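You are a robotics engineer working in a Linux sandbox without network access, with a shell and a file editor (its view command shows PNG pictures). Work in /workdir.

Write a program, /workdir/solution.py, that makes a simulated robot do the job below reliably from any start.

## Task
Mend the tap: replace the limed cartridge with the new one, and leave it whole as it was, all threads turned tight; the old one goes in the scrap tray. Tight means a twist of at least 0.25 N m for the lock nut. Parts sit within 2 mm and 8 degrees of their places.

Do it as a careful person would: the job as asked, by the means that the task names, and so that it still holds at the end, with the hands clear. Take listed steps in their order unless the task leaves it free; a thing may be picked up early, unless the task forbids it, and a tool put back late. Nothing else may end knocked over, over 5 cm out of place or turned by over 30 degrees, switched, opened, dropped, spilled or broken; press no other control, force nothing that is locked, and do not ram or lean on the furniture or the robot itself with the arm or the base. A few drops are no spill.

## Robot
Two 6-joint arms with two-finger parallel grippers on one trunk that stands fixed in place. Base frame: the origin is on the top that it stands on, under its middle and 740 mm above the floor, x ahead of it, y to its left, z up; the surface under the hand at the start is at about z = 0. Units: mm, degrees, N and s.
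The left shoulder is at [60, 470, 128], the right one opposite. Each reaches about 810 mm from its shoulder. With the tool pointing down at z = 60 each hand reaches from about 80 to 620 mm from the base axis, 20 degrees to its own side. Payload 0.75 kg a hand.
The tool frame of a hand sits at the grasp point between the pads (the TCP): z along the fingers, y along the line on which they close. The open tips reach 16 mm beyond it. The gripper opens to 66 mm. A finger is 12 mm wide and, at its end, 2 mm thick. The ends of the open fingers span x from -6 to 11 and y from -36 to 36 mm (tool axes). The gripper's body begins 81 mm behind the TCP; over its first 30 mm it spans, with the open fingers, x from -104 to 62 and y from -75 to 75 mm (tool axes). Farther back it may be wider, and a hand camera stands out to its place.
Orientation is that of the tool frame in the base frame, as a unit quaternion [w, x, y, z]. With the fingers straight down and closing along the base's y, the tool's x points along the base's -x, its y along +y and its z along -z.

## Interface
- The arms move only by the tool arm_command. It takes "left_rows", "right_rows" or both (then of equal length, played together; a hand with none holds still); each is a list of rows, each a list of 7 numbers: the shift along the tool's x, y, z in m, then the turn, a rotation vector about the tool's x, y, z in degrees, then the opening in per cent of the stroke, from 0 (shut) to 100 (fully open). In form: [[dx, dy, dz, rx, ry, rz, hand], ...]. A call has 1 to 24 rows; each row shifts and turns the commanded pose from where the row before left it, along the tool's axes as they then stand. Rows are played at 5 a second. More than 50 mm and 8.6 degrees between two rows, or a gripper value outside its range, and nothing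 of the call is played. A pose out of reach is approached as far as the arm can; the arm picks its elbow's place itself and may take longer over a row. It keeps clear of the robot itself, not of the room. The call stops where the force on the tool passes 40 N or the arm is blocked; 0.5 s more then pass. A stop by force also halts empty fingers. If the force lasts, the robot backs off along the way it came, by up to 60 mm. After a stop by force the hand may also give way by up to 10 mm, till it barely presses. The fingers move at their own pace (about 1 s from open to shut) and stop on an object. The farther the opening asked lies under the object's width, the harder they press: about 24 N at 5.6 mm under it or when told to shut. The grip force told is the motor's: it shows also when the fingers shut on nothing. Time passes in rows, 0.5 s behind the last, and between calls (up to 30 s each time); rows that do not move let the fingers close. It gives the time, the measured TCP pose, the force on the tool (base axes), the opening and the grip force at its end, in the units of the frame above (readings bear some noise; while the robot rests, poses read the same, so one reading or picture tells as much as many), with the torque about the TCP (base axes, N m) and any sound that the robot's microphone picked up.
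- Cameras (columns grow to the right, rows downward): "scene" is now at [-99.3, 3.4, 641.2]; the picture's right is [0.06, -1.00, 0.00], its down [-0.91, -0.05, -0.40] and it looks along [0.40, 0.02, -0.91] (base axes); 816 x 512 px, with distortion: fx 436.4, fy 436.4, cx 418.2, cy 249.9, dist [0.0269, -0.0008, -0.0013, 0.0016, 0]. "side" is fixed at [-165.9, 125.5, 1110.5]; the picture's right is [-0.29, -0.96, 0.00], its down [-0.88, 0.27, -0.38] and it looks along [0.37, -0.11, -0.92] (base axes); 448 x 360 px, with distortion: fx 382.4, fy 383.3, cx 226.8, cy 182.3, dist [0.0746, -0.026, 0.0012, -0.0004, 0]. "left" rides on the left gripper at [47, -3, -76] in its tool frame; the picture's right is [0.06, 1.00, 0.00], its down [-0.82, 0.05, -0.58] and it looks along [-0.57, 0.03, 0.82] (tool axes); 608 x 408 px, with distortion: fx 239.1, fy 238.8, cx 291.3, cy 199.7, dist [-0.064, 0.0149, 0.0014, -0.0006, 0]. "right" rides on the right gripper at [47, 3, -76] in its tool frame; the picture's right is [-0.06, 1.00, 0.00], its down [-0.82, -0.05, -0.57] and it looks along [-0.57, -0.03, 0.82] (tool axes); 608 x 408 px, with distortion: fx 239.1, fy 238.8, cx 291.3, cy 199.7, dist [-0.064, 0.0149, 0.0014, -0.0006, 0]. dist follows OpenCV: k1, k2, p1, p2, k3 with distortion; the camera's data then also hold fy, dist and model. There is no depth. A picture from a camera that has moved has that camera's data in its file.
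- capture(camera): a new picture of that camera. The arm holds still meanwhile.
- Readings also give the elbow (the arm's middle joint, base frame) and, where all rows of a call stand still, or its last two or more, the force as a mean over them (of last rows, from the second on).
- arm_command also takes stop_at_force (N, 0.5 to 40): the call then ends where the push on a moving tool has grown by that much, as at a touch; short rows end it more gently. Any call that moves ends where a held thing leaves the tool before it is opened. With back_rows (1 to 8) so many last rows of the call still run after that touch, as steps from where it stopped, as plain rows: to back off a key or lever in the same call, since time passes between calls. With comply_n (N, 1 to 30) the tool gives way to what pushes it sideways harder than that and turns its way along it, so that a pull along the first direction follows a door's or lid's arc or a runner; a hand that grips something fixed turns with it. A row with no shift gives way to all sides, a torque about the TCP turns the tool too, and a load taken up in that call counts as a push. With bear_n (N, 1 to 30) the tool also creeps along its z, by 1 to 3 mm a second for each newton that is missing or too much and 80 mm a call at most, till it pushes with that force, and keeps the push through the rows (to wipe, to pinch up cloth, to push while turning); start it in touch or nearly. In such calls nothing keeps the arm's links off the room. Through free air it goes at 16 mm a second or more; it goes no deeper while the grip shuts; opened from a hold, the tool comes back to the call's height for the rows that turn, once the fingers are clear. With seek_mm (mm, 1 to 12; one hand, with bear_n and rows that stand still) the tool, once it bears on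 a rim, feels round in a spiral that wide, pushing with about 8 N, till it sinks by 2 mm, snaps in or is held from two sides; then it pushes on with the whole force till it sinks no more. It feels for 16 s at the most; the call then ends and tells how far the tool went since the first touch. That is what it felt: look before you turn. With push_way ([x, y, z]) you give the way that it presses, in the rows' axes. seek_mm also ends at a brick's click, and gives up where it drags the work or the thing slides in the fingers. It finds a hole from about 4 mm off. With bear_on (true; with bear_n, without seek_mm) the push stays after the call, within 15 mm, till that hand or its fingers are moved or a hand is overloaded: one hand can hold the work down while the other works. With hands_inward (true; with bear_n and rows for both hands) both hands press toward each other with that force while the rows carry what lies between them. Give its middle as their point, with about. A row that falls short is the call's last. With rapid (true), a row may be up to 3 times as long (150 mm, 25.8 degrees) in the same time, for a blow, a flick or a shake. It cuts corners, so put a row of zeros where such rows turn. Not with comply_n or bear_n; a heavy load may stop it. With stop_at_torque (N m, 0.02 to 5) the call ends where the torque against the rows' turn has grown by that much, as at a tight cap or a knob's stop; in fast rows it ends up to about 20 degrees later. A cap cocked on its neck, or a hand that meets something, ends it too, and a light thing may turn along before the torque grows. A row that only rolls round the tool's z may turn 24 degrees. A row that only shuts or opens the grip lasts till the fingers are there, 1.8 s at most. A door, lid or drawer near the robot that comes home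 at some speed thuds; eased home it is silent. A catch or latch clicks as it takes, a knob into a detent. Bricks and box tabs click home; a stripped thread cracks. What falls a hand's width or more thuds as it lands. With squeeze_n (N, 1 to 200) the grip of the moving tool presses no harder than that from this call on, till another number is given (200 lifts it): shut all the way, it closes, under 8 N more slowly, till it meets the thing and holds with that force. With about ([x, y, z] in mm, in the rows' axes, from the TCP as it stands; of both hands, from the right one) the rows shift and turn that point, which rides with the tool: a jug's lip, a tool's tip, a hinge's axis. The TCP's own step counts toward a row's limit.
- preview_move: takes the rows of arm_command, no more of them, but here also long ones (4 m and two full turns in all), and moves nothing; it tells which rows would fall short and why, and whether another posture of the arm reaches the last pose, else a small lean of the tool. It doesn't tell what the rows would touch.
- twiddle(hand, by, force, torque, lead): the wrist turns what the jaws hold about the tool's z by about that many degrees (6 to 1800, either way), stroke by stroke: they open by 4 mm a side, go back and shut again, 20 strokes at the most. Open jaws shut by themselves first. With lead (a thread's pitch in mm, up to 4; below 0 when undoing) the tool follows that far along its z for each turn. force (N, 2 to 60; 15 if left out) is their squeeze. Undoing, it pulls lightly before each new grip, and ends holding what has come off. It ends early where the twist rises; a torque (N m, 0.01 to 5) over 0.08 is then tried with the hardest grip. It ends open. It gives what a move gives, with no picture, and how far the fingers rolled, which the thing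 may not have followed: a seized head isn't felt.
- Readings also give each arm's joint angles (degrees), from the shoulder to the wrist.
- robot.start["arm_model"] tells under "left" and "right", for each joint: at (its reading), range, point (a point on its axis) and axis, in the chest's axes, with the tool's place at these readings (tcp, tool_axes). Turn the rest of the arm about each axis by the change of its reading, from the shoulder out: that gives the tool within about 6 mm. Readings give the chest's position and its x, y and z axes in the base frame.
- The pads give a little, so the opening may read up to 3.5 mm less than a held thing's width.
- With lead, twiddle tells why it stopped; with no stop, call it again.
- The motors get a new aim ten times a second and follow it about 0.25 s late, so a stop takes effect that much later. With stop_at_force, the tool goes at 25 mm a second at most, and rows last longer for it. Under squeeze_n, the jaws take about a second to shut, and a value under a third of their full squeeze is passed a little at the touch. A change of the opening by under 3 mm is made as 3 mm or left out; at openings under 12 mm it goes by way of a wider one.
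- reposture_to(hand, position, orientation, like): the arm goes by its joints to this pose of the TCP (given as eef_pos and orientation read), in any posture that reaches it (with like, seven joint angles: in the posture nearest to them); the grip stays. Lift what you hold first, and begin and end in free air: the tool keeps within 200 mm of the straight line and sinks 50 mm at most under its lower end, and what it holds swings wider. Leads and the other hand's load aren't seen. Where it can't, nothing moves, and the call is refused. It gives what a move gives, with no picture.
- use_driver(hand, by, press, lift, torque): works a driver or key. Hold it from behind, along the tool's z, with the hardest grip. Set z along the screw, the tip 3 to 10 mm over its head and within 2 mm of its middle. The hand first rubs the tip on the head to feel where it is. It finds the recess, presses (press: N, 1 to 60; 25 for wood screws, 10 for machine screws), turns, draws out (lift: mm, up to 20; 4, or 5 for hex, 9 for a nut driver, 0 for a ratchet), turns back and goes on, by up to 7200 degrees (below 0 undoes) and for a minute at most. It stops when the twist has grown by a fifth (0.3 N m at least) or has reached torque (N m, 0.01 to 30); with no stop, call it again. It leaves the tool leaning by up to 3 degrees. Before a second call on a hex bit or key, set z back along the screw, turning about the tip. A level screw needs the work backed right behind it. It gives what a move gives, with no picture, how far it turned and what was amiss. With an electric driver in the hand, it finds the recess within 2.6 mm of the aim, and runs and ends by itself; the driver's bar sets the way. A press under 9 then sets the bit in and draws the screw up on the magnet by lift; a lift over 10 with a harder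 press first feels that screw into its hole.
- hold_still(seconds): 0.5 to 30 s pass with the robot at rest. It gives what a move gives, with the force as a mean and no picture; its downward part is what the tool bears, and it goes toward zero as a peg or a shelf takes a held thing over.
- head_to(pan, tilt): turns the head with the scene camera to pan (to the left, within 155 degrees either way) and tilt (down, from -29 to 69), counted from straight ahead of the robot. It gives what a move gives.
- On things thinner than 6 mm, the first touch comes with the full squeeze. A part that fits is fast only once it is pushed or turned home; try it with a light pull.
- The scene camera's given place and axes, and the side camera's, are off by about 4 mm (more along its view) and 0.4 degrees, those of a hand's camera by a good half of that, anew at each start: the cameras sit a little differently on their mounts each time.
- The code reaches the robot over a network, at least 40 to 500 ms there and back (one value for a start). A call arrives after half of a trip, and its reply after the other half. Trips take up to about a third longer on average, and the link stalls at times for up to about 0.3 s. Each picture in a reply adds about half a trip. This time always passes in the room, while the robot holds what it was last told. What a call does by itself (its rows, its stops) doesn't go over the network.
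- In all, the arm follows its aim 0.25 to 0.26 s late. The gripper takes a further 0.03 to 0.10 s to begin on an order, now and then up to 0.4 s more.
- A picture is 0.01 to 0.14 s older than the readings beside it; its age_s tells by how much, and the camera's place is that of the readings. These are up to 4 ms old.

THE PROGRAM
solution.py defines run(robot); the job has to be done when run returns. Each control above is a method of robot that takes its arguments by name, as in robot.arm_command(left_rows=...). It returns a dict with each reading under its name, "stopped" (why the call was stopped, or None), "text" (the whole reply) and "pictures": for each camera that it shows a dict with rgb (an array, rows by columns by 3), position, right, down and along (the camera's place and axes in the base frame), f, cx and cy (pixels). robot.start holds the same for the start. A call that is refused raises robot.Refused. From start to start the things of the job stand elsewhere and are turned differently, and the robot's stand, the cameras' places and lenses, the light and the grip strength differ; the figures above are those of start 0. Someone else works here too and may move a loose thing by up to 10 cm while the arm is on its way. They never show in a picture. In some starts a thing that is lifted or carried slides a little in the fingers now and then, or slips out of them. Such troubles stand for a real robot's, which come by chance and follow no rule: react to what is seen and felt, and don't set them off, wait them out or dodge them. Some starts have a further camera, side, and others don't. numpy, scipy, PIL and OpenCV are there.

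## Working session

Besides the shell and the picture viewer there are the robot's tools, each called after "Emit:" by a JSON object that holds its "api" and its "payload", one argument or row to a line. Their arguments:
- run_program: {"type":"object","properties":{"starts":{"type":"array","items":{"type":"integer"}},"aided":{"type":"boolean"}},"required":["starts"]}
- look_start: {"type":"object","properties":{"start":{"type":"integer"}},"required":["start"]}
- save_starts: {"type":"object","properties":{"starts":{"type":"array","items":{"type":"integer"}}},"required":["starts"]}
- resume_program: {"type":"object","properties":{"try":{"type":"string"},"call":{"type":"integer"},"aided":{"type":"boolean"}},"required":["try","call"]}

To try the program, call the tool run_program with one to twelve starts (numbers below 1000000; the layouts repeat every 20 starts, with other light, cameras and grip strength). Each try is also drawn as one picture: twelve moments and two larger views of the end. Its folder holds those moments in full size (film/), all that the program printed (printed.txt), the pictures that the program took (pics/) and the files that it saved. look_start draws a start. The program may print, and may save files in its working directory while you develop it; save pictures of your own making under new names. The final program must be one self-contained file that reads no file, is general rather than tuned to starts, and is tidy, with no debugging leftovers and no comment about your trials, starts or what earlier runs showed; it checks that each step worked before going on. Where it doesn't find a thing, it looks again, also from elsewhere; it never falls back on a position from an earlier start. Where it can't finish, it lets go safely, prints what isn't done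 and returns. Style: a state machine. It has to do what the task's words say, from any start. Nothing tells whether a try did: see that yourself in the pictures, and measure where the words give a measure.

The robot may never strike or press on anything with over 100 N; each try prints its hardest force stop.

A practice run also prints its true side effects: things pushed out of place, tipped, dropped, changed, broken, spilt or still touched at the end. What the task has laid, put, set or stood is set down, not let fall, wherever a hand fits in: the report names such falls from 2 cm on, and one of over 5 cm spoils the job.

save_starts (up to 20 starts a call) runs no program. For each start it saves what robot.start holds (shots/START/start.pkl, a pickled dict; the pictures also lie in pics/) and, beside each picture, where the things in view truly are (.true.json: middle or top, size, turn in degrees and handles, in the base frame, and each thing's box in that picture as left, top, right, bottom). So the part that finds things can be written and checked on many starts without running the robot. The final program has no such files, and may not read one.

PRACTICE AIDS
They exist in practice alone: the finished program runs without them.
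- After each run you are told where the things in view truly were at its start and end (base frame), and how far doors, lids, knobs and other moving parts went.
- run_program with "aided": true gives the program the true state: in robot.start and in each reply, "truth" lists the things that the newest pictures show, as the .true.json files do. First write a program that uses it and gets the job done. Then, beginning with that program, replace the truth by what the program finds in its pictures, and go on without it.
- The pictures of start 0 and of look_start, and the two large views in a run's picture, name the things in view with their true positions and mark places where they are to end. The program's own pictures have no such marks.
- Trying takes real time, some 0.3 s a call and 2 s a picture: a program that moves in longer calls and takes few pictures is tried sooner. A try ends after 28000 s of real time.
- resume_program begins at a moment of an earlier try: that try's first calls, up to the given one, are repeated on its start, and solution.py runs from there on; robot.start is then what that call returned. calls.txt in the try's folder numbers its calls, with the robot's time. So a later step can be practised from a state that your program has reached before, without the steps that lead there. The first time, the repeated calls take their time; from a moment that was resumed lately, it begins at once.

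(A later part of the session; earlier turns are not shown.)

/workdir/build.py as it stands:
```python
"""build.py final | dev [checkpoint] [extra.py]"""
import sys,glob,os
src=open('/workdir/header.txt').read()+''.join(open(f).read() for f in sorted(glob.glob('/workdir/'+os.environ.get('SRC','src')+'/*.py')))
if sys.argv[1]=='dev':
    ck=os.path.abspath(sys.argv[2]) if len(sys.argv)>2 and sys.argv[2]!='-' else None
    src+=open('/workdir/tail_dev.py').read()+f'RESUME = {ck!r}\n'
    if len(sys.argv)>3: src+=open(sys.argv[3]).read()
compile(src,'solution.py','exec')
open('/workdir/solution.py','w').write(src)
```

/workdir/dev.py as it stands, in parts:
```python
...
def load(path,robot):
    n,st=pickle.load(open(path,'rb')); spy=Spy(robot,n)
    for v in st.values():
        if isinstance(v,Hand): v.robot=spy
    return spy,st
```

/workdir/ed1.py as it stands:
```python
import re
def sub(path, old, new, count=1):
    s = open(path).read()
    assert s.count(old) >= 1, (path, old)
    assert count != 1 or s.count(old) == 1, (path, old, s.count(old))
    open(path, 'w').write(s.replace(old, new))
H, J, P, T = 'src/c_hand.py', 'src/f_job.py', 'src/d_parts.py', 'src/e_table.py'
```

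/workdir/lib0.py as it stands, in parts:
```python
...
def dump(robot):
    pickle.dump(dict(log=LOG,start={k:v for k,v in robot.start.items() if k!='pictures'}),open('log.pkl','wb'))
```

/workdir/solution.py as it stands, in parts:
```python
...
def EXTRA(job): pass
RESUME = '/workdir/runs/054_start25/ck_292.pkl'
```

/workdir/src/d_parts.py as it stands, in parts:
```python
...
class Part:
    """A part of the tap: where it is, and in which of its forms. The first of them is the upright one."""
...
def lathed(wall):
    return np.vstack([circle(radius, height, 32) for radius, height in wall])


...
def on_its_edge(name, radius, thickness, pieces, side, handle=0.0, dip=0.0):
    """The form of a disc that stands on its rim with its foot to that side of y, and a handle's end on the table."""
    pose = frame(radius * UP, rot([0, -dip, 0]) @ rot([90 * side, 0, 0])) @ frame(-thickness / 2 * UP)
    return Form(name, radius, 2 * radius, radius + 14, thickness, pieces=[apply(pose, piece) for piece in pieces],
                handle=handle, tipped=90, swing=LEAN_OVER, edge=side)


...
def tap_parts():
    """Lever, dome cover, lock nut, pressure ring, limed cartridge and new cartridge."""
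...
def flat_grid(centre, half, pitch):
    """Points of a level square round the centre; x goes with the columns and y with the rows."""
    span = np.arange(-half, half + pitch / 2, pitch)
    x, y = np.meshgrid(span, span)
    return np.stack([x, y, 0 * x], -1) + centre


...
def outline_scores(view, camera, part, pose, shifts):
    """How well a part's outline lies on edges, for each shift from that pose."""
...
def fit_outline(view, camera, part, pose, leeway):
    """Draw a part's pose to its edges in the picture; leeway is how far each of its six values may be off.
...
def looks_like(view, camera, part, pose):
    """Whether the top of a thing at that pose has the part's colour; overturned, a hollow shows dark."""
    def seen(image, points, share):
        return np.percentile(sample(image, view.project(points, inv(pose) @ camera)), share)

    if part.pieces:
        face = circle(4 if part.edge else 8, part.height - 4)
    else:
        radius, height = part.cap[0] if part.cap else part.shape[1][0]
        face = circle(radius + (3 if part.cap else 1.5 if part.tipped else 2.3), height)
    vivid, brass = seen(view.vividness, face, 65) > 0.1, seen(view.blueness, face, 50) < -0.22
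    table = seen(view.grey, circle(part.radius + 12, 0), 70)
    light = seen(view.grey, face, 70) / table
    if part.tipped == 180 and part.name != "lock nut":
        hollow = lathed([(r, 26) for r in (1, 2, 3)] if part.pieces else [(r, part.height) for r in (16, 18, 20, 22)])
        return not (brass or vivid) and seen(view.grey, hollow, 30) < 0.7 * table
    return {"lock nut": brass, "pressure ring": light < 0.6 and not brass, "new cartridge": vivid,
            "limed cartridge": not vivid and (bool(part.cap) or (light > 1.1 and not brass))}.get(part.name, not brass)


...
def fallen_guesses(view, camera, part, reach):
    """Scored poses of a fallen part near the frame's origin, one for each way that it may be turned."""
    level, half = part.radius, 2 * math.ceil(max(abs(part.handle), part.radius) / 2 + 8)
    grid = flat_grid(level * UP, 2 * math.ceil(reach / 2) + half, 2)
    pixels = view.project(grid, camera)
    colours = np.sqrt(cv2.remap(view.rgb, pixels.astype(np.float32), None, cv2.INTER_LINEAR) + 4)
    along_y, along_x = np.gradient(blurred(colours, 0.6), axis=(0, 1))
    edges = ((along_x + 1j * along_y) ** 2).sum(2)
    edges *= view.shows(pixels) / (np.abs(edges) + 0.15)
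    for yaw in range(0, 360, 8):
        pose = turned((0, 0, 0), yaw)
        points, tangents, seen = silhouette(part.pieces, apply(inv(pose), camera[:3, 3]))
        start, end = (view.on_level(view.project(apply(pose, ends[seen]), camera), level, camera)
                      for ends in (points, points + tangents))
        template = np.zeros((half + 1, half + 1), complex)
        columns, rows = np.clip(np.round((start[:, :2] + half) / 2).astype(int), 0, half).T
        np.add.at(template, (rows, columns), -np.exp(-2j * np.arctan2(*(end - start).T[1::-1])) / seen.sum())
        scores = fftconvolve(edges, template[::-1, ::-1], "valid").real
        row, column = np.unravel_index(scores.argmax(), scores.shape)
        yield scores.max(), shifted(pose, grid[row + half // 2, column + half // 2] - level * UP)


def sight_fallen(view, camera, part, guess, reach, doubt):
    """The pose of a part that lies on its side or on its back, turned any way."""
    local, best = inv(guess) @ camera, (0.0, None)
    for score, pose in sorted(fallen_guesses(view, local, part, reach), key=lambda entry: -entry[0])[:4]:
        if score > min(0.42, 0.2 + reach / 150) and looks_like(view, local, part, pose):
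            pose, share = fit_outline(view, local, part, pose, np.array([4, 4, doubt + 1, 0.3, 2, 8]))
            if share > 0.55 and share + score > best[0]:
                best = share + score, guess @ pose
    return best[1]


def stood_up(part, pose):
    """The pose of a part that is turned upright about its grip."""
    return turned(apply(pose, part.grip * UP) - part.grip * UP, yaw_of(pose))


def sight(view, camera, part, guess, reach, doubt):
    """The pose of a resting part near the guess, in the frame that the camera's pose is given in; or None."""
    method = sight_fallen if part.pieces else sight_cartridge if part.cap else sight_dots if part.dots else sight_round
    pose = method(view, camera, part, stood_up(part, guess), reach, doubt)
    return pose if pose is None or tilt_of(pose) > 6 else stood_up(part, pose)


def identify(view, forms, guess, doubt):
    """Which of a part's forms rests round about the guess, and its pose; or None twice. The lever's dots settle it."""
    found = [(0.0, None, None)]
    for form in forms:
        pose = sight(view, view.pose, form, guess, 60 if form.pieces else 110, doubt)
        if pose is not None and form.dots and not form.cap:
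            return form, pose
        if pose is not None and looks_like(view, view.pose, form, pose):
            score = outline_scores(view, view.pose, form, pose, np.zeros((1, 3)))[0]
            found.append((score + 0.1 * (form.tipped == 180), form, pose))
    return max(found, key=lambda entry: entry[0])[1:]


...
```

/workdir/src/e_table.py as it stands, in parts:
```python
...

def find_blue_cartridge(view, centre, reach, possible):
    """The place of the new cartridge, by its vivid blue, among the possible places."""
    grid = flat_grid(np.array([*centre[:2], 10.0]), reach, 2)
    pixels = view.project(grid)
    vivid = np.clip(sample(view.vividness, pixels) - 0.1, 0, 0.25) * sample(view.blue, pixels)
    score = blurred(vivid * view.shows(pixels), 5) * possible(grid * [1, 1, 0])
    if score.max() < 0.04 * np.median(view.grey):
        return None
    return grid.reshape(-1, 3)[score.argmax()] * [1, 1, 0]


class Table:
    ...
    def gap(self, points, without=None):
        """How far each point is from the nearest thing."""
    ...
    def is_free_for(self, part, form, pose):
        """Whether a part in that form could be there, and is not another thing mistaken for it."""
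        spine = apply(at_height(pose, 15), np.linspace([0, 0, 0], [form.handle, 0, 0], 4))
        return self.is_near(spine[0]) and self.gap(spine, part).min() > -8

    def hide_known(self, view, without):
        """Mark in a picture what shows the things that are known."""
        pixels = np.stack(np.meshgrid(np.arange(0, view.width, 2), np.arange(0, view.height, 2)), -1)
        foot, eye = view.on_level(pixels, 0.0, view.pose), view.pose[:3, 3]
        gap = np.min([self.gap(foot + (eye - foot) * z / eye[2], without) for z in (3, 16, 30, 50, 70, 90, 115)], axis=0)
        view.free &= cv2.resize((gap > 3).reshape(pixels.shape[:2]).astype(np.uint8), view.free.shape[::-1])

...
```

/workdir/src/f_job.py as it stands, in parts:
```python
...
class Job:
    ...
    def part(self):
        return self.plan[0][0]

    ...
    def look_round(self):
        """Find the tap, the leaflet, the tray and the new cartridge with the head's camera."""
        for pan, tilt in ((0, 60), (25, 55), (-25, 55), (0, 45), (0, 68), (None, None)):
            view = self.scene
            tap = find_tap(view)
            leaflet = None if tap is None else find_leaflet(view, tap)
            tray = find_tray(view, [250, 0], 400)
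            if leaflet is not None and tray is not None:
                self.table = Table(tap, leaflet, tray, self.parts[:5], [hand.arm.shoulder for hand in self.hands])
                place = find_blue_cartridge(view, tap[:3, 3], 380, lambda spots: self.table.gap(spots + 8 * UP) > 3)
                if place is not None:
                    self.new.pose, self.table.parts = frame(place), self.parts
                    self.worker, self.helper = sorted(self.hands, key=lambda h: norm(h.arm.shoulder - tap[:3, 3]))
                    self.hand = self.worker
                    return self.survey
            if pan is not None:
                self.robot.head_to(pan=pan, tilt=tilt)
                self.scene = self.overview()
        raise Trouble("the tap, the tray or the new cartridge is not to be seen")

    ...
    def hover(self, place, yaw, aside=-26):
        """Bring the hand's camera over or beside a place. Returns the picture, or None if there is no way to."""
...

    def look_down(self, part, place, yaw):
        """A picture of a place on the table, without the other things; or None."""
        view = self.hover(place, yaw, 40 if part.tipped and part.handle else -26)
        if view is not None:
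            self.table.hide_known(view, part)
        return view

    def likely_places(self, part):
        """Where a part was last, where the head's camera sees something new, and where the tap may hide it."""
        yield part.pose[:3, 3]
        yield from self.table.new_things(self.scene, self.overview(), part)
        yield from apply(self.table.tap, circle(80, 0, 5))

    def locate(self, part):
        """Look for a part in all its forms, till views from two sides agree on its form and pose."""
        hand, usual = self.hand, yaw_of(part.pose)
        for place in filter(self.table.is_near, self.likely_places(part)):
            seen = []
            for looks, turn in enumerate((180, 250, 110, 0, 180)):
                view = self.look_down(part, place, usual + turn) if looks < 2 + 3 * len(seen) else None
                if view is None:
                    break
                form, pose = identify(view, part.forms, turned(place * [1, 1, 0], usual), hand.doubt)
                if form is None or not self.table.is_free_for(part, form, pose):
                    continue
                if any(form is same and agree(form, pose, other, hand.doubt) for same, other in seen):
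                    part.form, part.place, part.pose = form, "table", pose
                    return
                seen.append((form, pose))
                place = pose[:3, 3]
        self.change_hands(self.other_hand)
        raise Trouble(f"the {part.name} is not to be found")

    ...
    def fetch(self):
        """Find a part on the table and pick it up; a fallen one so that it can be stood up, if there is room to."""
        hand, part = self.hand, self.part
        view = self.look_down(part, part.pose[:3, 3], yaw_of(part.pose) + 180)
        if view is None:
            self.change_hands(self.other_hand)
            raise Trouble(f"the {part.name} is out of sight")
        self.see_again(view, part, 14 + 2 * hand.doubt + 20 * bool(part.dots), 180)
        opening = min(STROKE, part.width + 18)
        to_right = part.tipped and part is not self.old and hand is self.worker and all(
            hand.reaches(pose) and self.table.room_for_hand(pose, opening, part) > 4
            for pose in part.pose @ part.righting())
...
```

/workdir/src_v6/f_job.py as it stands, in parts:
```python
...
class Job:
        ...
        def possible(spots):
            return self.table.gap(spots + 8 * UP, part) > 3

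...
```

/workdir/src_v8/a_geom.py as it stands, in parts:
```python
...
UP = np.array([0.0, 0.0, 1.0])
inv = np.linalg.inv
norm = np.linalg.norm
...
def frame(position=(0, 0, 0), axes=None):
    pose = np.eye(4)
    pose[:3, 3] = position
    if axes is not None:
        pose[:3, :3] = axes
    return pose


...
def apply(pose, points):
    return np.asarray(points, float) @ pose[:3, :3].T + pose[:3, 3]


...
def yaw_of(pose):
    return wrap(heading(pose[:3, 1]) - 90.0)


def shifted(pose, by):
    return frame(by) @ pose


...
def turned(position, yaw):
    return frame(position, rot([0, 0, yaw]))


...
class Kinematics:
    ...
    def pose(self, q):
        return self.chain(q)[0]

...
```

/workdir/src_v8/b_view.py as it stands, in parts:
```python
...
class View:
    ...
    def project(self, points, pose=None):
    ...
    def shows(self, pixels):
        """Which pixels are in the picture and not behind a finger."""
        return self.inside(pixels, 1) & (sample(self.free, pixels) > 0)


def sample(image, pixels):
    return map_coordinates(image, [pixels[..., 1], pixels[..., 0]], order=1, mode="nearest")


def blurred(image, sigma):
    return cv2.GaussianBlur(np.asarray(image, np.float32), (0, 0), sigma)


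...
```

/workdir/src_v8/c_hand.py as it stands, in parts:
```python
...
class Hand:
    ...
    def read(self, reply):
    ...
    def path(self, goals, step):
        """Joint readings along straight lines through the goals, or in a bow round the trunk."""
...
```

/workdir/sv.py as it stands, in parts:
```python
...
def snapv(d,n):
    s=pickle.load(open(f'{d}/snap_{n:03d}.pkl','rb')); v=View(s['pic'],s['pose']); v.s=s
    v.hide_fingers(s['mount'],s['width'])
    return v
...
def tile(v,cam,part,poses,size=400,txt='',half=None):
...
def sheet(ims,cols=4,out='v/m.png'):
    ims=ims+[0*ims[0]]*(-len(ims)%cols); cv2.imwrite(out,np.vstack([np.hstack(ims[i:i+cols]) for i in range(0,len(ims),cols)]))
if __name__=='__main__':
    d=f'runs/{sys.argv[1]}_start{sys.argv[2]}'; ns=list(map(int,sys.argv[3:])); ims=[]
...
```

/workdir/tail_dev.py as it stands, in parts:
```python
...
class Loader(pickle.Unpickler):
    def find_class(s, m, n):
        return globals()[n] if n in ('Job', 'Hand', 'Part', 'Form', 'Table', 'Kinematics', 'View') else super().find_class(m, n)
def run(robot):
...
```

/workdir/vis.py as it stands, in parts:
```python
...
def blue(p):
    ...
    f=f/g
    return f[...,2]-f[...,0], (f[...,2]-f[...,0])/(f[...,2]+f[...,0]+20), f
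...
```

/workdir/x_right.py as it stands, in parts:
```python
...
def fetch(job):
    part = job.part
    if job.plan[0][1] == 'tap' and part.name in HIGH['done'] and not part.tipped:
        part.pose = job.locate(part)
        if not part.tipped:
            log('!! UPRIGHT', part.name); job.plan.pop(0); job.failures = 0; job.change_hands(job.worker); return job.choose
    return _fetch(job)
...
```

```bash
cd /workdir && cat > ed5.py <<'E'
from ed1 import *
def cut(path, start, end, new=''):
    s = open(path).read(); a = s.index(start); b = s.index(end, a) if end else len(s)
    open(path, 'w').write(s[:a] + new + s[b:])
cut(J, "    def look_down(self", "    def likely_places(")
sub(J, '''            seen = []
            for looks, turn in enumerate((180, 250, 110, 0, 180)):
                view = self.look_down(part, place, usual + turn) if looks < 2 + 3 * len(seen) else None
                if view is None:
                    break
''', '''            seen, aside = [], 40
            for looks, turn in enumerate((180, 250, 110, 0, 180)):
                view = self.hover(place, usual + turn, aside) if seen or looks < 2 else None
                if view is None:
                    break
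                self.table.hide_known(view, part)
''')
sub(J, '''                place = pose[:3, 3]
        self.change''', '''                place, aside = pose[:3, 3], 40 if abs(form.handle) > 40 else -26
        self.change''')
sub(J, "view = self.look_down(part, part.pose[:3, 3], yaw_of(part.pose) + 180)", "view = self.hover(part.pose[:3, 3], yaw_of(part.pose) + 180, 40 if part.handle > 40 else -26)")
sub(T, '''def find_blue_cartridge(view, centre, reach, possible):
    """The place of the new cartridge, by its vivid blue, among the possible places."""
    grid = flat_grid(np.array([*centre[:2], 10.0]), reach, 2)
    pixels = view.project(grid)
    vivid = np.clip(sample(view.vividness, pixels) - 0.1, 0, 0.25) * sample(view.blue, pixels)
    score = blurred(vivid * view.shows(pixels), 5) * possible(grid * [1, 1, 0])
''', '''def find_blue_cartridge(view, table):
    """The place of the new cartridge, by its vivid blue."""
    grid = flat_grid(table.tap[:3, 3] + 10 * UP, 380, 2)
    pixels = view.project(grid)
    vivid = np.clip(sample(view.vividness, pixels) - 0.1, 0, 0.25) * sample(view.blue, pixels)
    score = blurred(vivid * view.shows(pixels), 5) * (table.gap(grid - 2 * UP) > 3)
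''')
sub(J, "find_blue_cartridge(view, tap[:3, 3], 380, lambda spots: self.table.gap(spots + 8 * UP) > 3)", "find_blue_cartridge(view, self.table)")
sub('x_right.py', "part.pose = job.locate(part)", "job.locate(part)")
E
python3 ed5.py && cat > t49.py <<'E'
from sv import *
import time,sys
n0,job=None,None
class L(pickle.Unpickler):
    def find_class(s,m,n): return globals()[n] if n in ('Job','Hand','Part','Form','Table','Kinematics','View') else super().find_class(m,n)
Part.__setstate__ = lambda s, d: s.__dict__.update(d)
def job_of(path):
    n,job=L(open(path,'rb')).load()
    for a,b in zip(job.parts,tap_parts()): a.form,a.forms=b.forms[a.forms.index(a.form)],b.forms
    return job
if __name__=='__main__':
  for d,ck,ns in (('runs/055_start22',502,(506,510,647,1026,1040,1044,1049,1053,1057)),('runs/054_start22',502,(530,535,539)),('runs/054_start29',316,(320,324,336)),('runs/054_start25',292,(297,303,308))):
    job=job_of(f'{d}/ck_{ck}.pkl'); part=job.part
    for n in ns:
        try: v=snapv(d,n)
        except FileNotFoundError: continue
        tr=[t for t in v.s['truth'] if t['name'].replace('tap ','')==part.name.replace('new ','')]
        if not tr: continue
        c=np.array(tr[0]['centre'])*[1,1,0]
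        t=time.time(); job.table.hide_known(v,part); t1=time.time()
        f,p=identify(v,part.forms,frame(c+[10,10,0]),2.5)
        print(d[-8:],n,c,tr[0]['yaw'],f and (f.tipped,f.edge,p[:3,3].round(),round(yaw_of(p))),f'{t1-t:.2f} {time.time()-t1:.2f}')
E
python3 t49.py
```

```text
_start22 506 [516. 338.   0.] -138.0 None 0.30 0.47
_start22 510 [516. 338.   0.] -138.0 None 0.28 0.35
_start22 647 [516. 338.   0.] -138.0 None 0.26 0.40
_start22 1026 [516. 338.   0.] -138.0 (90, -1, array([565., 397.,  -1.]), 55) 0.29 0.62
_start22 1040 [539. 317.   0.] -121.0 (90, 1, array([523., 284.,   1.]), -122) 0.27 0.65
_start22 1044 [539. 317.   0.] -121.0 (90, 1, array([525., 287.,  -1.]), -121) 0.28 0.43
_start22 1049 [539. 317.   0.] -121.0 (90, -1, array([524., 288.,  -0.]), -104) 0.28 0.52
_start22 1053 [539. 317.   0.] -121.0 (90, 1, array([525., 287.,  -2.]), -121) 0.27 0.53
_start22 1057 [539. 317.   0.] -121.0 (90, 1, array([524., 284.,   0.]), -121) 0.29 0.69
_start22 530 [516. 338.   0.] -138.0 (90, 1, array([493., 313.,  -2.]), -137) 0.28 0.69
_start22 535 [516. 338.   0.] -138.0 (90, -1, array([565., 399.,   0.]), 56) 0.31 0.63
_start22 539 [516. 338.   0.] -138.0 (90, 1, array([493., 313.,  -0.]), -138) 0.26 0.70
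_start29 320 [387. 210.   0.] -165.0 (90, 1, array([386., 209.,  -1.]), -164) 0.38 0.76
_start29 324 [387. 210.   0.] -165.0 (90, 1, array([388., 209.,  -1.]), -165) 0.38 0.66
_start29 336 [387. 210.   0.] -165.0 (90, 1, array([389., 209.,  -1.]), 13) 0.44 0.88
_start25 297 [180. 385.   0.] 79.0 (90, 0, array([192., 382.,   0.]), -10) 0.44 0.80
_start25 303 [180. 385.   0.] 79.0 (90, 0, array([193., 383.,   2.]), -11) 0.43 0.89
_start25 308 [180. 385.   0.] 79.0 (90, 0, array([193., 382.,   1.]), -11) 0.42 0.88
```

```bash
cd /workdir && cat > t50.py <<'E'
from t49 import *
ims=[]
for d,ck,ns,T in (('runs/055_start22',502,(506,510,647,1026),turned([493,313,0],-138)),('runs/054_start22',502,(530,535,539),turned([493,313,0],-138)),('runs/055_start22',502,(1049,),turned([524,286,0],-121))):
    job=job_of(f'{d}/ck_{ck}.pkl'); part=job.part; form=part.forms[2]
    for n in ns:
        v=snapv(d,n); job.table.hide_known(v,part)
        g=frame(T[:3,3]+[30,30,0]); loc=inv(g)@v.pose
        G=sorted(fallen_guesses(v,loc,form,60),key=lambda e:-e[0])[:4]
        print(n,[(round(s,2),(g@p)[:2,3].round().tolist(),round(yaw_of(p)),bool(looks_like(v,loc,form,p))) for s,p in G[:3]], round(fit_outline(v,v.pose,form,T,np.array([4,4,3.5,.3,2,8]))[1],2))
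        P=fit_outline(v,v.pose,form,T,np.array([4,4,3.5,.3,2,8]))[0]
        v.rgb=v.rgb*(0.5+0.5*v.free[...,None])
        ims.append(tile(v,v.pose,form,[P],size=340,half=110,txt=str(n)))
sheet(ims,4)
E
python3 t50.py
```

```text
506 [(np.float64(0.52), [491.0, 311.0], -136, True), (np.float64(0.51), [491.0, 309.0], -128, True), (np.float64(0.45), [487.0, 317.0], -144, True)] 0.63
510 [(np.float64(0.04), [543.0, 283.0], 80, True), (np.float64(0.03), [533.0, 283.0], 88, True), (np.float64(0.03), [547.0, 283.0], 72, True)] 0.0
647 [(np.float64(0.0), [463.0, 283.0], 0, True), (np.float64(0.0), [463.0, 283.0], 8, True), (np.float64(0.0), [463.0, 283.0], 16, True)] 0.0
1026 [(np.float64(0.58), [493.0, 313.0], -136, True), (np.float64(0.53), [497.0, 311.0], -128, True), (np.float64(0.5), [491.0, 313.0], -144, True)] 0.68
530 [(np.float64(0.55), [487.0, 317.0], -144, True), (np.float64(0.53), [493.0, 313.0], -136, True), (np.float64(0.43), [485.0, 321.0], -152, True)] 0.74
535 [(np.float64(0.64), [493.0, 313.0], -136, True), (np.float64(0.55), [495.0, 313.0], -144, True), (np.float64(0.51), [503.0, 319.0], -128, True)] 0.7
539 [(np.float64(0.67), [495.0, 311.0], -136, True), (np.float64(0.53), [505.0, 321.0], -128, True), (np.float64(0.46), [467.0, 293.0], -144, True)] 0.62
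1049 [(np.float64(0.59), [526.0, 286.0], -120, True), (np.float64(0.52), [524.0, 284.0], -128, True), (np.float64(0.41), [522.0, 280.0], -112, True)] 0.72
```

View /workdir/v/m.png

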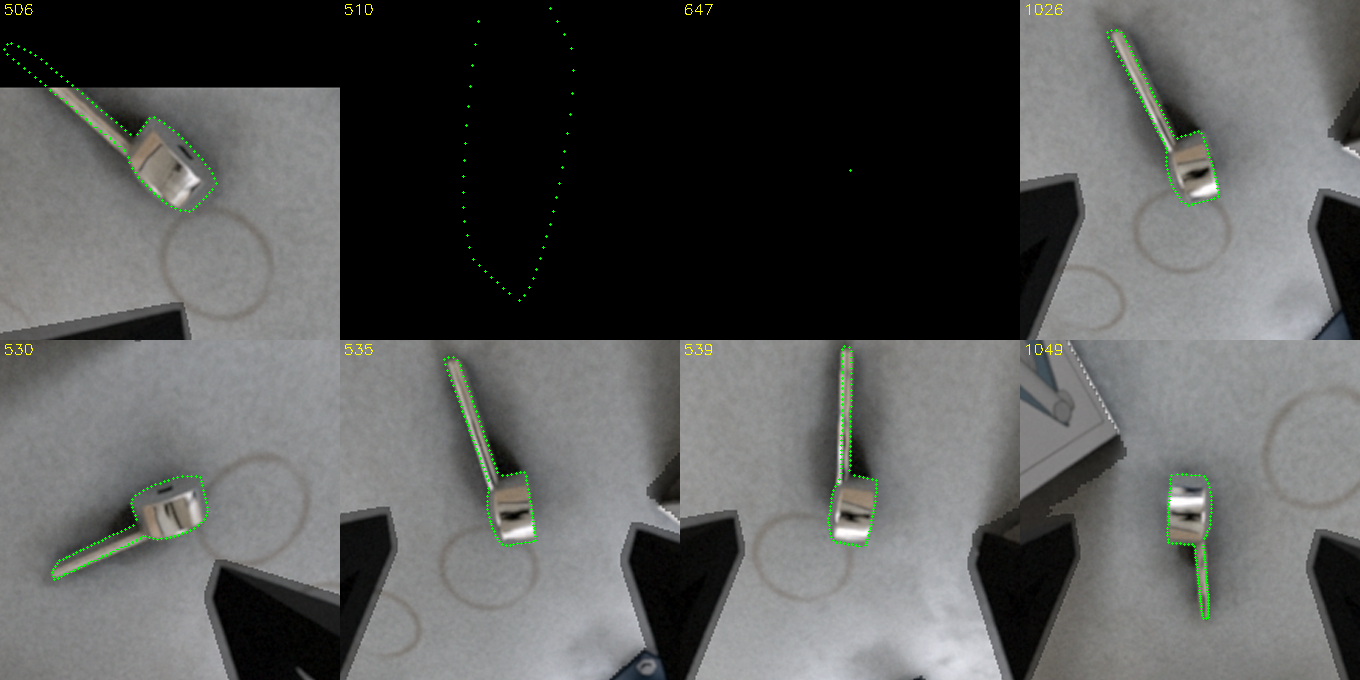

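```bash
cd /workdir && cat > t51.py <<'E'
from t49 import *
def lever_forms2(lo,hi):
    hub = lathed([(22, 0), (22, 20), (19, 23), (10, 26)])
    handle = [[x, y, z + up] for x, half, z in ((-20, 8.5, 17), (-89, 9.5, 28)) for y in (-half, half) for up in (lo, hi)]
    return [on_its_edge('lever', 22, 26, [hub, handle], side, -90, 8) for side in (1, -1)]
cases=[('runs/055_start22',502,(1026,),turned([493,313,0],-138)),('runs/054_start22',502,(530,535,539),turned([493,313,0],-138)),('runs/055_start22',502,(1040,1044,1049,1053),turned([524,286,0],-121))]
V=[]
for d,ck,ns,T in cases:
    job=job_of(f'{d}/ck_{ck}.pkl'); part=job.part
    for n in ns:
        v=snapv(d,n); job.table.hide_known(v,part); V.append((n,v,T))
for lo,hi in ((0,5),(-1,6),(-2,5),(0,7),(-2,7),(-3,4),(1,7)):
    f=lever_forms2(lo,hi)[0]
    print(lo,hi,np.array([fit_outline(v,v.pose,f,T,np.array([4,4,3.5,.3,2,8]))[1] for n,v,T in V]))
for n,v,T in V:
    o=[]
    for f in part.forms[1:]:
        p=sight(v,v.pose,f,frame(T[:3,3]+[25,25,0]),60,2.5)
        if p is not None: o.append((f.tipped,f.edge,(p-T)[:2,3].round().astype(int).tolist(),round(float(outline_scores(v,v.pose,f,p,np.zeros((1,3)))[0]),2),round(float(fit_outline(v,v.pose,f,p,np.full(6,.01))[1]),2)))
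    print(n,o)
E
python3 t51.py
```

```text
0 5 [0.68 0.74 0.7  0.62 0.71 0.73 0.72 0.73]
-1 6 [0.54 0.68 0.55 0.71 0.7  0.74 0.66 0.68]
-2 5 [0.48 0.61 0.48 0.61 0.67 0.74 0.6  0.64]
0 7 [0.52 0.77 0.56 0.71 0.71 0.84 0.77 0.75]
-2 7 [0.58 0.67 0.6  0.49 0.63 0.68 0.6  0.68]
-3 4 [0.49 0.6  0.46 0.53 0.65 0.72 0.6  0.58]
1 7 [0.53 0.8  0.7  0.66 0.75 0.85 0.76 0.82]
1026 [(180, 0, [4, -1], 0.27, 0.58), (90, 1, [-1, 2], 0.41, 0.65)]
530 [(180, 0, [2, -7], 0.22, 0.56), (90, 1, [0, 0], 0.36, 0.66), (90, -1, [0, 12], 0.31, 0.58)]
535 [(180, 0, [5, -3], 0.28, 0.59), (90, 1, [0, 1], 0.43, 0.69), (90, -1, [67, 80], 0.41, 0.63)]
539 [(90, 1, [0, 0], 0.35, 0.62), (90, -1, [49, 50], 0.27, 0.54)]
1040 [(90, 1, [-2, -3], 0.38, 0.71)]
1044 [(90, 1, [1, 1], 0.32, 0.75), (90, -1, [-3, -1], 0.29, 0.62)]
1049 [(90, 1, [1, 1], 0.41, 0.7)]
1053 [(90, 1, [1, 1], 0.37, 0.71), (90, -1, [-4, 12], 0.3, 0.57)]
```

```bash
cd /workdir && python3 - <<'E'
from ed1 import *
sub(P, '''    vivid, brass = seen(''', '''    if view.shows(view.project(face, inv(pose) @ camera)).mean() < 0.3:
        return False
    vivid, brass = seen(''')
sub(P, "score + 0.1 * (form.tipped == 180), form, pose", "score + 0.1 * (form.tipped == 180 and not form.pieces), form, pose")
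E
python3 t49.py | cut -c1-110; cat > x_edge.py <<'E'
E
python3 build.py dev - x_right.py
```

```text
_start22 506 [516. 338.   0.] -138.0 None 0.26 0.42
_start22 510 [516. 338.   0.] -138.0 None 0.25 0.31
_start22 647 [516. 338.   0.] -138.0 None 0.24 0.33
_start22 1026 [516. 338.   0.] -138.0 (90, -1, array([565., 397.,  -1.]), 55) 0.25 0.53
_start22 1040 [539. 317.   0.] -121.0 (90, 1, array([523., 284.,   1.]), -122) 0.24 0.57
_start22 1044 [539. 317.   0.] -121.0 (90, 1, array([525., 287.,  -1.]), -121) 0.24 0.38
_start22 1049 [539. 317.   0.] -121.0 (90, -1, array([524., 288.,  -0.]), -104) 0.24 0.44
_start22 1053 [539. 317.   0.] -121.0 (90, 1, array([525., 287.,  -2.]), -121) 0.25 0.48
_start22 1057 [539. 317.   0.] -121.0 (90, 1, array([524., 284.,   0.]), -121) 0.24 0.59
_start22 530 [516. 338.   0.] -138.0 (90, 1, array([493., 313.,  -2.]), -137) 0.24 0.60
_start22 535 [516. 338.   0.] -138.0 (90, -1, array([565., 399.,   0.]), 56) 0.24 0.55
_start22 539 [516. 338.   0.] -138.0 (90, 1, array([493., 313.,  -0.]), -138) 0.25 0.62
_start29 320 [387. 210.   0.] -165.0 (90, 1, array([386., 209.,  -1.]), -164) 0.37 0.72
_start29 324 [387. 210.   0.] -165.0 (90, 1, array([388., 209.,  -1.]), -165) 0.36 0.62
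_start29 336 [387. 210.   0.] -165.0 (90, 1, array([389., 209.,  -1.]), 13) 0.37 0.71
_start25 297 [180. 385.   0.] 79.0 (90, 0, array([192., 382.,   0.]), -10) 0.39 0.71
_start25 303 [180. 385.   0.] 79.0 (90, 0, array([193., 383.,   2.]), -11) 0.41 0.84
_start25 308 [180. 385.   0.] 79.0 (90, 0, array([193., 382.,   1.]), -11) 0.40 0.82
```

```bash
cd /workdir && cat > t52.py <<'E'
from t49 import *
ims=[]
for d,ck,n,c in (('runs/055_start22',502,1026,[526,348,0]),('runs/054_start22',502,535,[526,348,0]),('runs/055_start22',502,1049,[549,327,0])):
    job=job_of(f'{d}/ck_{ck}.pkl'); part=job.part
    v=snapv(d,n); job.table.hide_known(v,part)
    for f in part.forms[2:]:
        p=sight(v,v.pose,f,frame(c),60,2.5)
        if p is None: print(n,f.edge,None); continue
        print(n,f.edge,p[:3,3].round(),round(yaw_of(p)),outline_scores(v,v.pose,f,p,np.zeros((1,3))),fit_outline(v,v.pose,f,p,np.full(6,.01))[1], max(s for s,_ in fallen_guesses(v,inv(frame(p[:3,3]))@v.pose,f,4)))
        ims.append(tile(v,v.pose,f,[p],size=340,half=110,txt=f'{n} {f.edge}'))
sheet(ims,3)
E
python3 t52.py
```

```text
1026 1 None
1026 -1 [565. 397.  -1.] 55 [0.42] 0.5487804878048781 0.4684509286866676
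535 1 [493. 314.   1.] -138 [0.43] 0.6666666666666666 0.6780858128094763
535 -1 [565. 399.   0.] 56 [0.45] 0.6666666666666666 0.46424552846150574
1049 1 None
1049 -1 [524. 288.  -0.] -104 [0.31] 0.65625 0.4321947806510394
```

View /workdir/v/m.png

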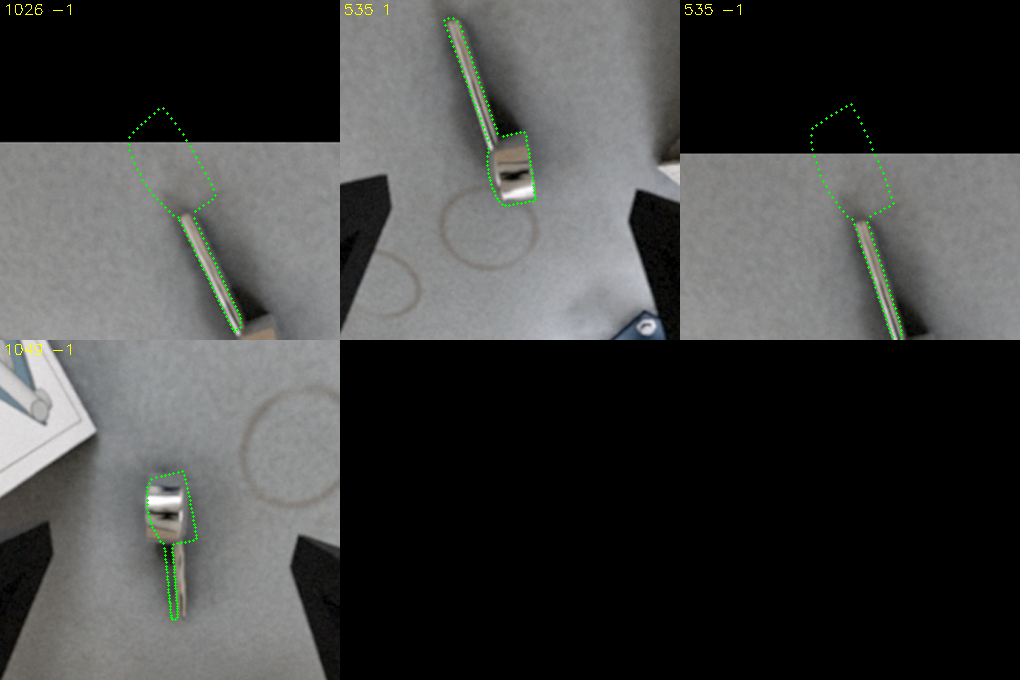

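```bash
cd /workdir && cat t45.py; python3 - <<'E'
import pickle,collections
R=pickle.load(open('/workdir/fallen.pkl','rb')); print(len(R),R[0]); print(collections.Counter((r[0],r[1]) for r in R))
E
```

```text
from sv import *
import multiprocessing as mp
NAME={'lever':'tap lever','new cartridge':'cartridge'}
def one(d):
    res=[]
    for name,n,cam,pn,a,k,r in sights(d):
        if name!='sight_fallen': continue
        v=snapv(d,n); form=PARTS[pn]; guess,reach,doubt=a
        t=[t for t in v.s['truth'] or [] if t['name']==NAME.get(pn[0],pn[0])]
        true=bool(t) and abs(t[0]['tilt']-form.tipped)<30
        if true:
            ax=unit(t[0]['yaw']+90); c=np.array(t[0]['centre'])*[1,1,0]
            off={'lever':34,'dome cover':0,'lock nut':0}.get(pn[0],17)
            true=min(norm((c+s*off*ax-guess[:3,3])[:2]) for s in (1,-1))<reach+5
        local=inv(guess)@v.pose; best=None
        for score,pose in sorted(fallen_guesses(v,local,form,reach),key=lambda e:-e[0])[:4]:
            like=looks_like(v,local,form,pose)
            p,share=fit_outline(v,local,form,pose,np.array([4,4,doubt+1,.3,2,8]))
            e=(bool(like),round(float(share+score),2),round(float(score),2),round(float(share),2),round(float(outline_scores(v,local,form,p,np.zeros((1,3)))[0]),2),round(tilt_of(p),1),round(p[2,3],1))
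            best=e if best is None else max(best,e)
        res.append((pn[0],true,reach>20,best,d[5:],n,v.s['side']))
    return res
if __name__=='__main__':
    with mp.Pool(2) as p: R=sum(p.map(one,sorted(glob.glob('runs/052_*'))),[])
    pickle.dump(R,open('fallen.pkl','wb'))
    for name in sorted({r[0] for r in R}):
        T=sorted((r[3][2:5],r[3][0],r[2],r[4][4:],r[5]) for r in R if r[0]==name and r[1]); F=sorted((r[3][1:],r[4][4:],r[5],r[6][0]) for r in R if r[0]==name and not r[1] and r[3][0])
        print(name,len(T),len(F)); print('  T',*T[:7]); print('  F',*F[-6:])
287 ('lever', np.False_, True, (True, 0.61, 0.24, 0.38, 0.12, 0.1, np.float64(0.4)), '052_start14', 42, 'left')
Counter({('lever', np.False_): 156, ('new cartridge', np.True_): 36, ('lever', np.True_): 29, ('new cartridge', np.False_): 18, ('dome cover', False): 16, ('limed cartridge', np.True_): 14, ('lock nut', False): 11, ('limed cartridge', False): 7})
```

```bash
cd /workdir && python3 - <<'E'
from ed1 import *
s=open(P).read(); a=s.index("def sight_fallen("); b=s.index("def stood_up(")
s=s[:a]+'''def sight_fallen(view, camera, part, guess, reach, doubt):
    """The pose of a part that lies on its side or on its back, turned any way."""
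    def likeliest(centre, within):
        guesses = sorted(fallen_guesses(view, shifted(local, -centre), part, within), key=lambda entry: -entry[0])
        return [(score, shifted(pose, centre)) for score, pose in guesses if looks_like(view, local, part, shifted(pose, centre))][:4]

    local, best = inv(guess) @ camera, (0.0, None)
    guesses = likeliest(np.zeros(3), reach)
    if guesses and reach > 20:
        guesses = likeliest(guesses[0][1][:3, 3], 14)
    for score, pose in guesses:
        if score > min(0.46, 0.2 + reach / 150):
            pose, share = fit_outline(view, local, part, pose, np.array([4, 4, doubt + 1, 0.3, 2, 8]))
            if share > 0.55 and share + score > best[0]:
                best = share + score, guess @ pose
                sight_fallen.info = round(float(score), 2), round(float(share), 2)
    return best[1]


'''+s[b:]
s=s.replace("for yaw in range(0, 360, 8):","for yaw in range(0, 360, 6):")
open(P,'w').write(s)
E
cat > t53.py <<'E'
"""identify on saved snapshots, against the truth"""
from t49 import *
import multiprocessing as mp, re, collections
NAME={'lever':'tap lever','new cartridge':'cartridge'}
def collect(d):
    out=[]; cks=sorted(int(f.split('_')[-1][:-4]) for f in glob.glob(d+'/ck_*')); last=collections.Counter()
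    for f in sorted(glob.glob(d+'/snap_*.pkl'),key=lambda f:int(f.split('_')[-1][:-4])):
        n=int(f.split('_')[-1][:-4]); ck=[c for c in cks if c<n]
        if not ck: continue
        try: job=job_of(f'{d}/ck_{ck[-1]:03d}.pkl')
        except Exception: continue
        s=pickle.load(open(f,'rb')); part=job.part
        if job.resume_at not in('fetch','search_table','turn_over') or s['width']<60 or s['tool'][2,3]<165: continue
        t=[t for t in s['truth'] or [] if t['name']==NAME.get(part.name,part.name)]
        if not t or t[0]['centre'][2]>43: continue
        c=np.array(t[0]['centre']); loc=apply(inv(s['tool']),c)
        if not(-75<loc[0]<35 and abs(loc[1])<60): continue
        key=(part.name,tuple((c/4).round()),t[0]['tilt']); last[key]+=1
        if last[key]<=(1 if t[0]['tilt']<25 else 4): out.append((d,ck[-1],n,part.name,t[0]))
    return out
def one(r):
    d,ck,n,name,t=r; job=job_of(f'{d}/ck_{ck:03d}.pkl'); part=job.part; v=snapv(d,n); job.table.hide_known(v,part)
    rng=np.random.default_rng(n); c=np.array(t['centre'])*[1,1,0]; doubt=2.5 if v.s['side']=='left' else 12
    sight_fallen.info=None
    f,p=identify(v,part.forms,frame(c+[*rng.uniform(-15,15,2),0]),doubt)
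    tipped=0 if t['tilt']<35 else 90 if t['tilt']<135 else 180
    if f is None: res='miss'
    else:
        mid=apply(p,[{'lever':34*np.sign(f.handle)}.get(name,-17*(f.tipped==90 and 'cart' in name)),0,0])
        err=norm((mid-c)[:2]); res='ok' if f.tipped==tipped and err<8+doubt else f'wrong' if job.table.is_free_for(part,f,p) else 'miss'
    return name,tipped,res,d[5:8]+':'+d[14:]+f':{n}',f and (f.tipped,round(float(err))),v.s['side'],sight_fallen.info
if __name__=='__main__':
    with mp.Pool(2) as pool:
        if not os.path.exists('ident.pkl'):
            R=sum(pool.map(collect,sorted(glob.glob('runs/05[2-7]_*'))),[]); pickle.dump(R,open('ident.pkl','wb'))
        R=pickle.load(open('ident.pkl','rb'))
        if len(sys.argv)>1: R=[r for r in R if any(a in r[3] for a in sys.argv[1:])]
        print(len(R)); O=pool.map(one,R)
    for k in sorted({o[:2] for o in O}):
        S=[o for o in O if o[:2]==k]; print(k,dict(collections.Counter(o[2] for o in S)),[(o[3],o[4],o[5][0]) for o in S if o[2]!='ok'][:8])
E
time python3 t53.py
```

```text
248
('dome cover', 0) {'ok': 21} []
('dome cover', 180) {'ok': 7} []
('lever', 0) {'ok': 22, 'miss': 1} [('054:24:587', None, 'l')]
('lever', 90) {'ok': 13, 'wrong': 4} [('053:26:644', (0, 29), 'l'), ('053:26:648', (0, 62), 'l'), ('053:26:658', (0, 29), 'l'), ('055:22:1031', (180, 8), 'l')]
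('lever', 180) {'wrong': 2, 'ok': 10, 'miss': 4} [('052:14:58', (90, 9), 'l'), ('052:9:407', None, 'l'), ('052:9:412', None, 'l'), ('052:9:750', None, 'l'), ('052:9:754', None, 'l'), ('054:25:48', (90, 6), 'l')]
('limed cartridge', 0) {'ok': 14} []
('limed cartridge', 90) {'ok': 12, 'miss': 3} [('053:29:181', None, 'l'), ('053:29:266', None, 'l'), ('053:29:292', None, 'l')]
('limed cartridge', 180) {'miss': 4} [('053:21:191', None, 'l'), ('053:21:203', None, 'l'), ('053:21:219', None, 'l'), ('053:21:291', None, 'r')]
('lock nut', 0) {'ok': 22} []
('lock nut', 180) {'ok': 3} []
('new cartridge', 0) {'ok': 30, 'wrong': 1} [('053:20:236', (0, 15), 'l')]
('new cartridge', 90) {'ok': 43, 'miss': 1} [('054:32:330', None, 'l')]
('pressure ring', 0) {'ok': 21} []
('pressure ring', 90) {'ok': 9} []
('pressure ring', 180) {'wrong': 1} [('052:18:162', (0, 2), 'l')]
real	5m34.040s
user	9m39.403s
sys	0m26.345s
```

```bash
cd /workdir && cat > t54.py <<'E'
from t53 import *
R=pickle.load(open('ident.pkl','rb')); ims=[]
for d,ck,n,name,t in R:
    if d[5:8]+':'+d[14:]+f':{n}' not in sys.argv[1:]: continue
    job=job_of(f'{d}/ck_{ck:03d}.pkl'); part=job.part; v=snapv(d,n); job.table.hide_known(v,part)
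    rng=np.random.default_rng(n); c=np.array(t['centre'])*[1,1,0]; g=frame(c+[*rng.uniform(-15,15,2),0]); o=[]; P=[]
    for f in part.forms:
        sight_fallen.info=None; p=sight(v,v.pose,f,g,60 if f.pieces else 110,2.5)
        if p is not None: o.append((f.tipped,f.edge,round(float(outline_scores(v,v.pose,f,p,np.zeros((1,3)))[0]),2) if f.shape or f.pieces else 0,sight_fallen.info)); P.append((f,p))
    print(n,t['tilt'],o)
    v.rgb=v.rgb*(0.5+0.5*v.free[...,None]); f,p=P[0] if P else (part.forms[0],frame(c))
    ims.append(tile(v,v.pose,f,[p],size=300,half=110,txt=f'{d[5:8]} {n}'))
sheet(ims,4)
E
python3 t54.py 054:24:587 055:22:1031 052:14:58 054:25:48 052:9:407 052:9:750 053:29:181 053:29:266 053:21:191 053:20:236 054:32:330 053:26:644
```

```text
58 176 [(180, 0, 0.44, (0.71, 0.75)), (90, -1, 0.44, (0.55, 0.59))]
407 176 []
750 176 []
236 19 [(0, 0, 0.71, None)]
191 180 []
644 90 [(0, 0, 0, None), (90, 1, 0.48, (0.64, 0.6)), (90, -1, 0.34, (0.46, 0.59))]
181 90 []
266 90 []
587 0 []
48 172 [(180, 0, 0.4, (0.52, 0.67)), (90, 1, 0.42, (0.54, 0.65))]
330 107 []
1031 90 [(180, 0, 0.28, (0.49, 0.6))]
```

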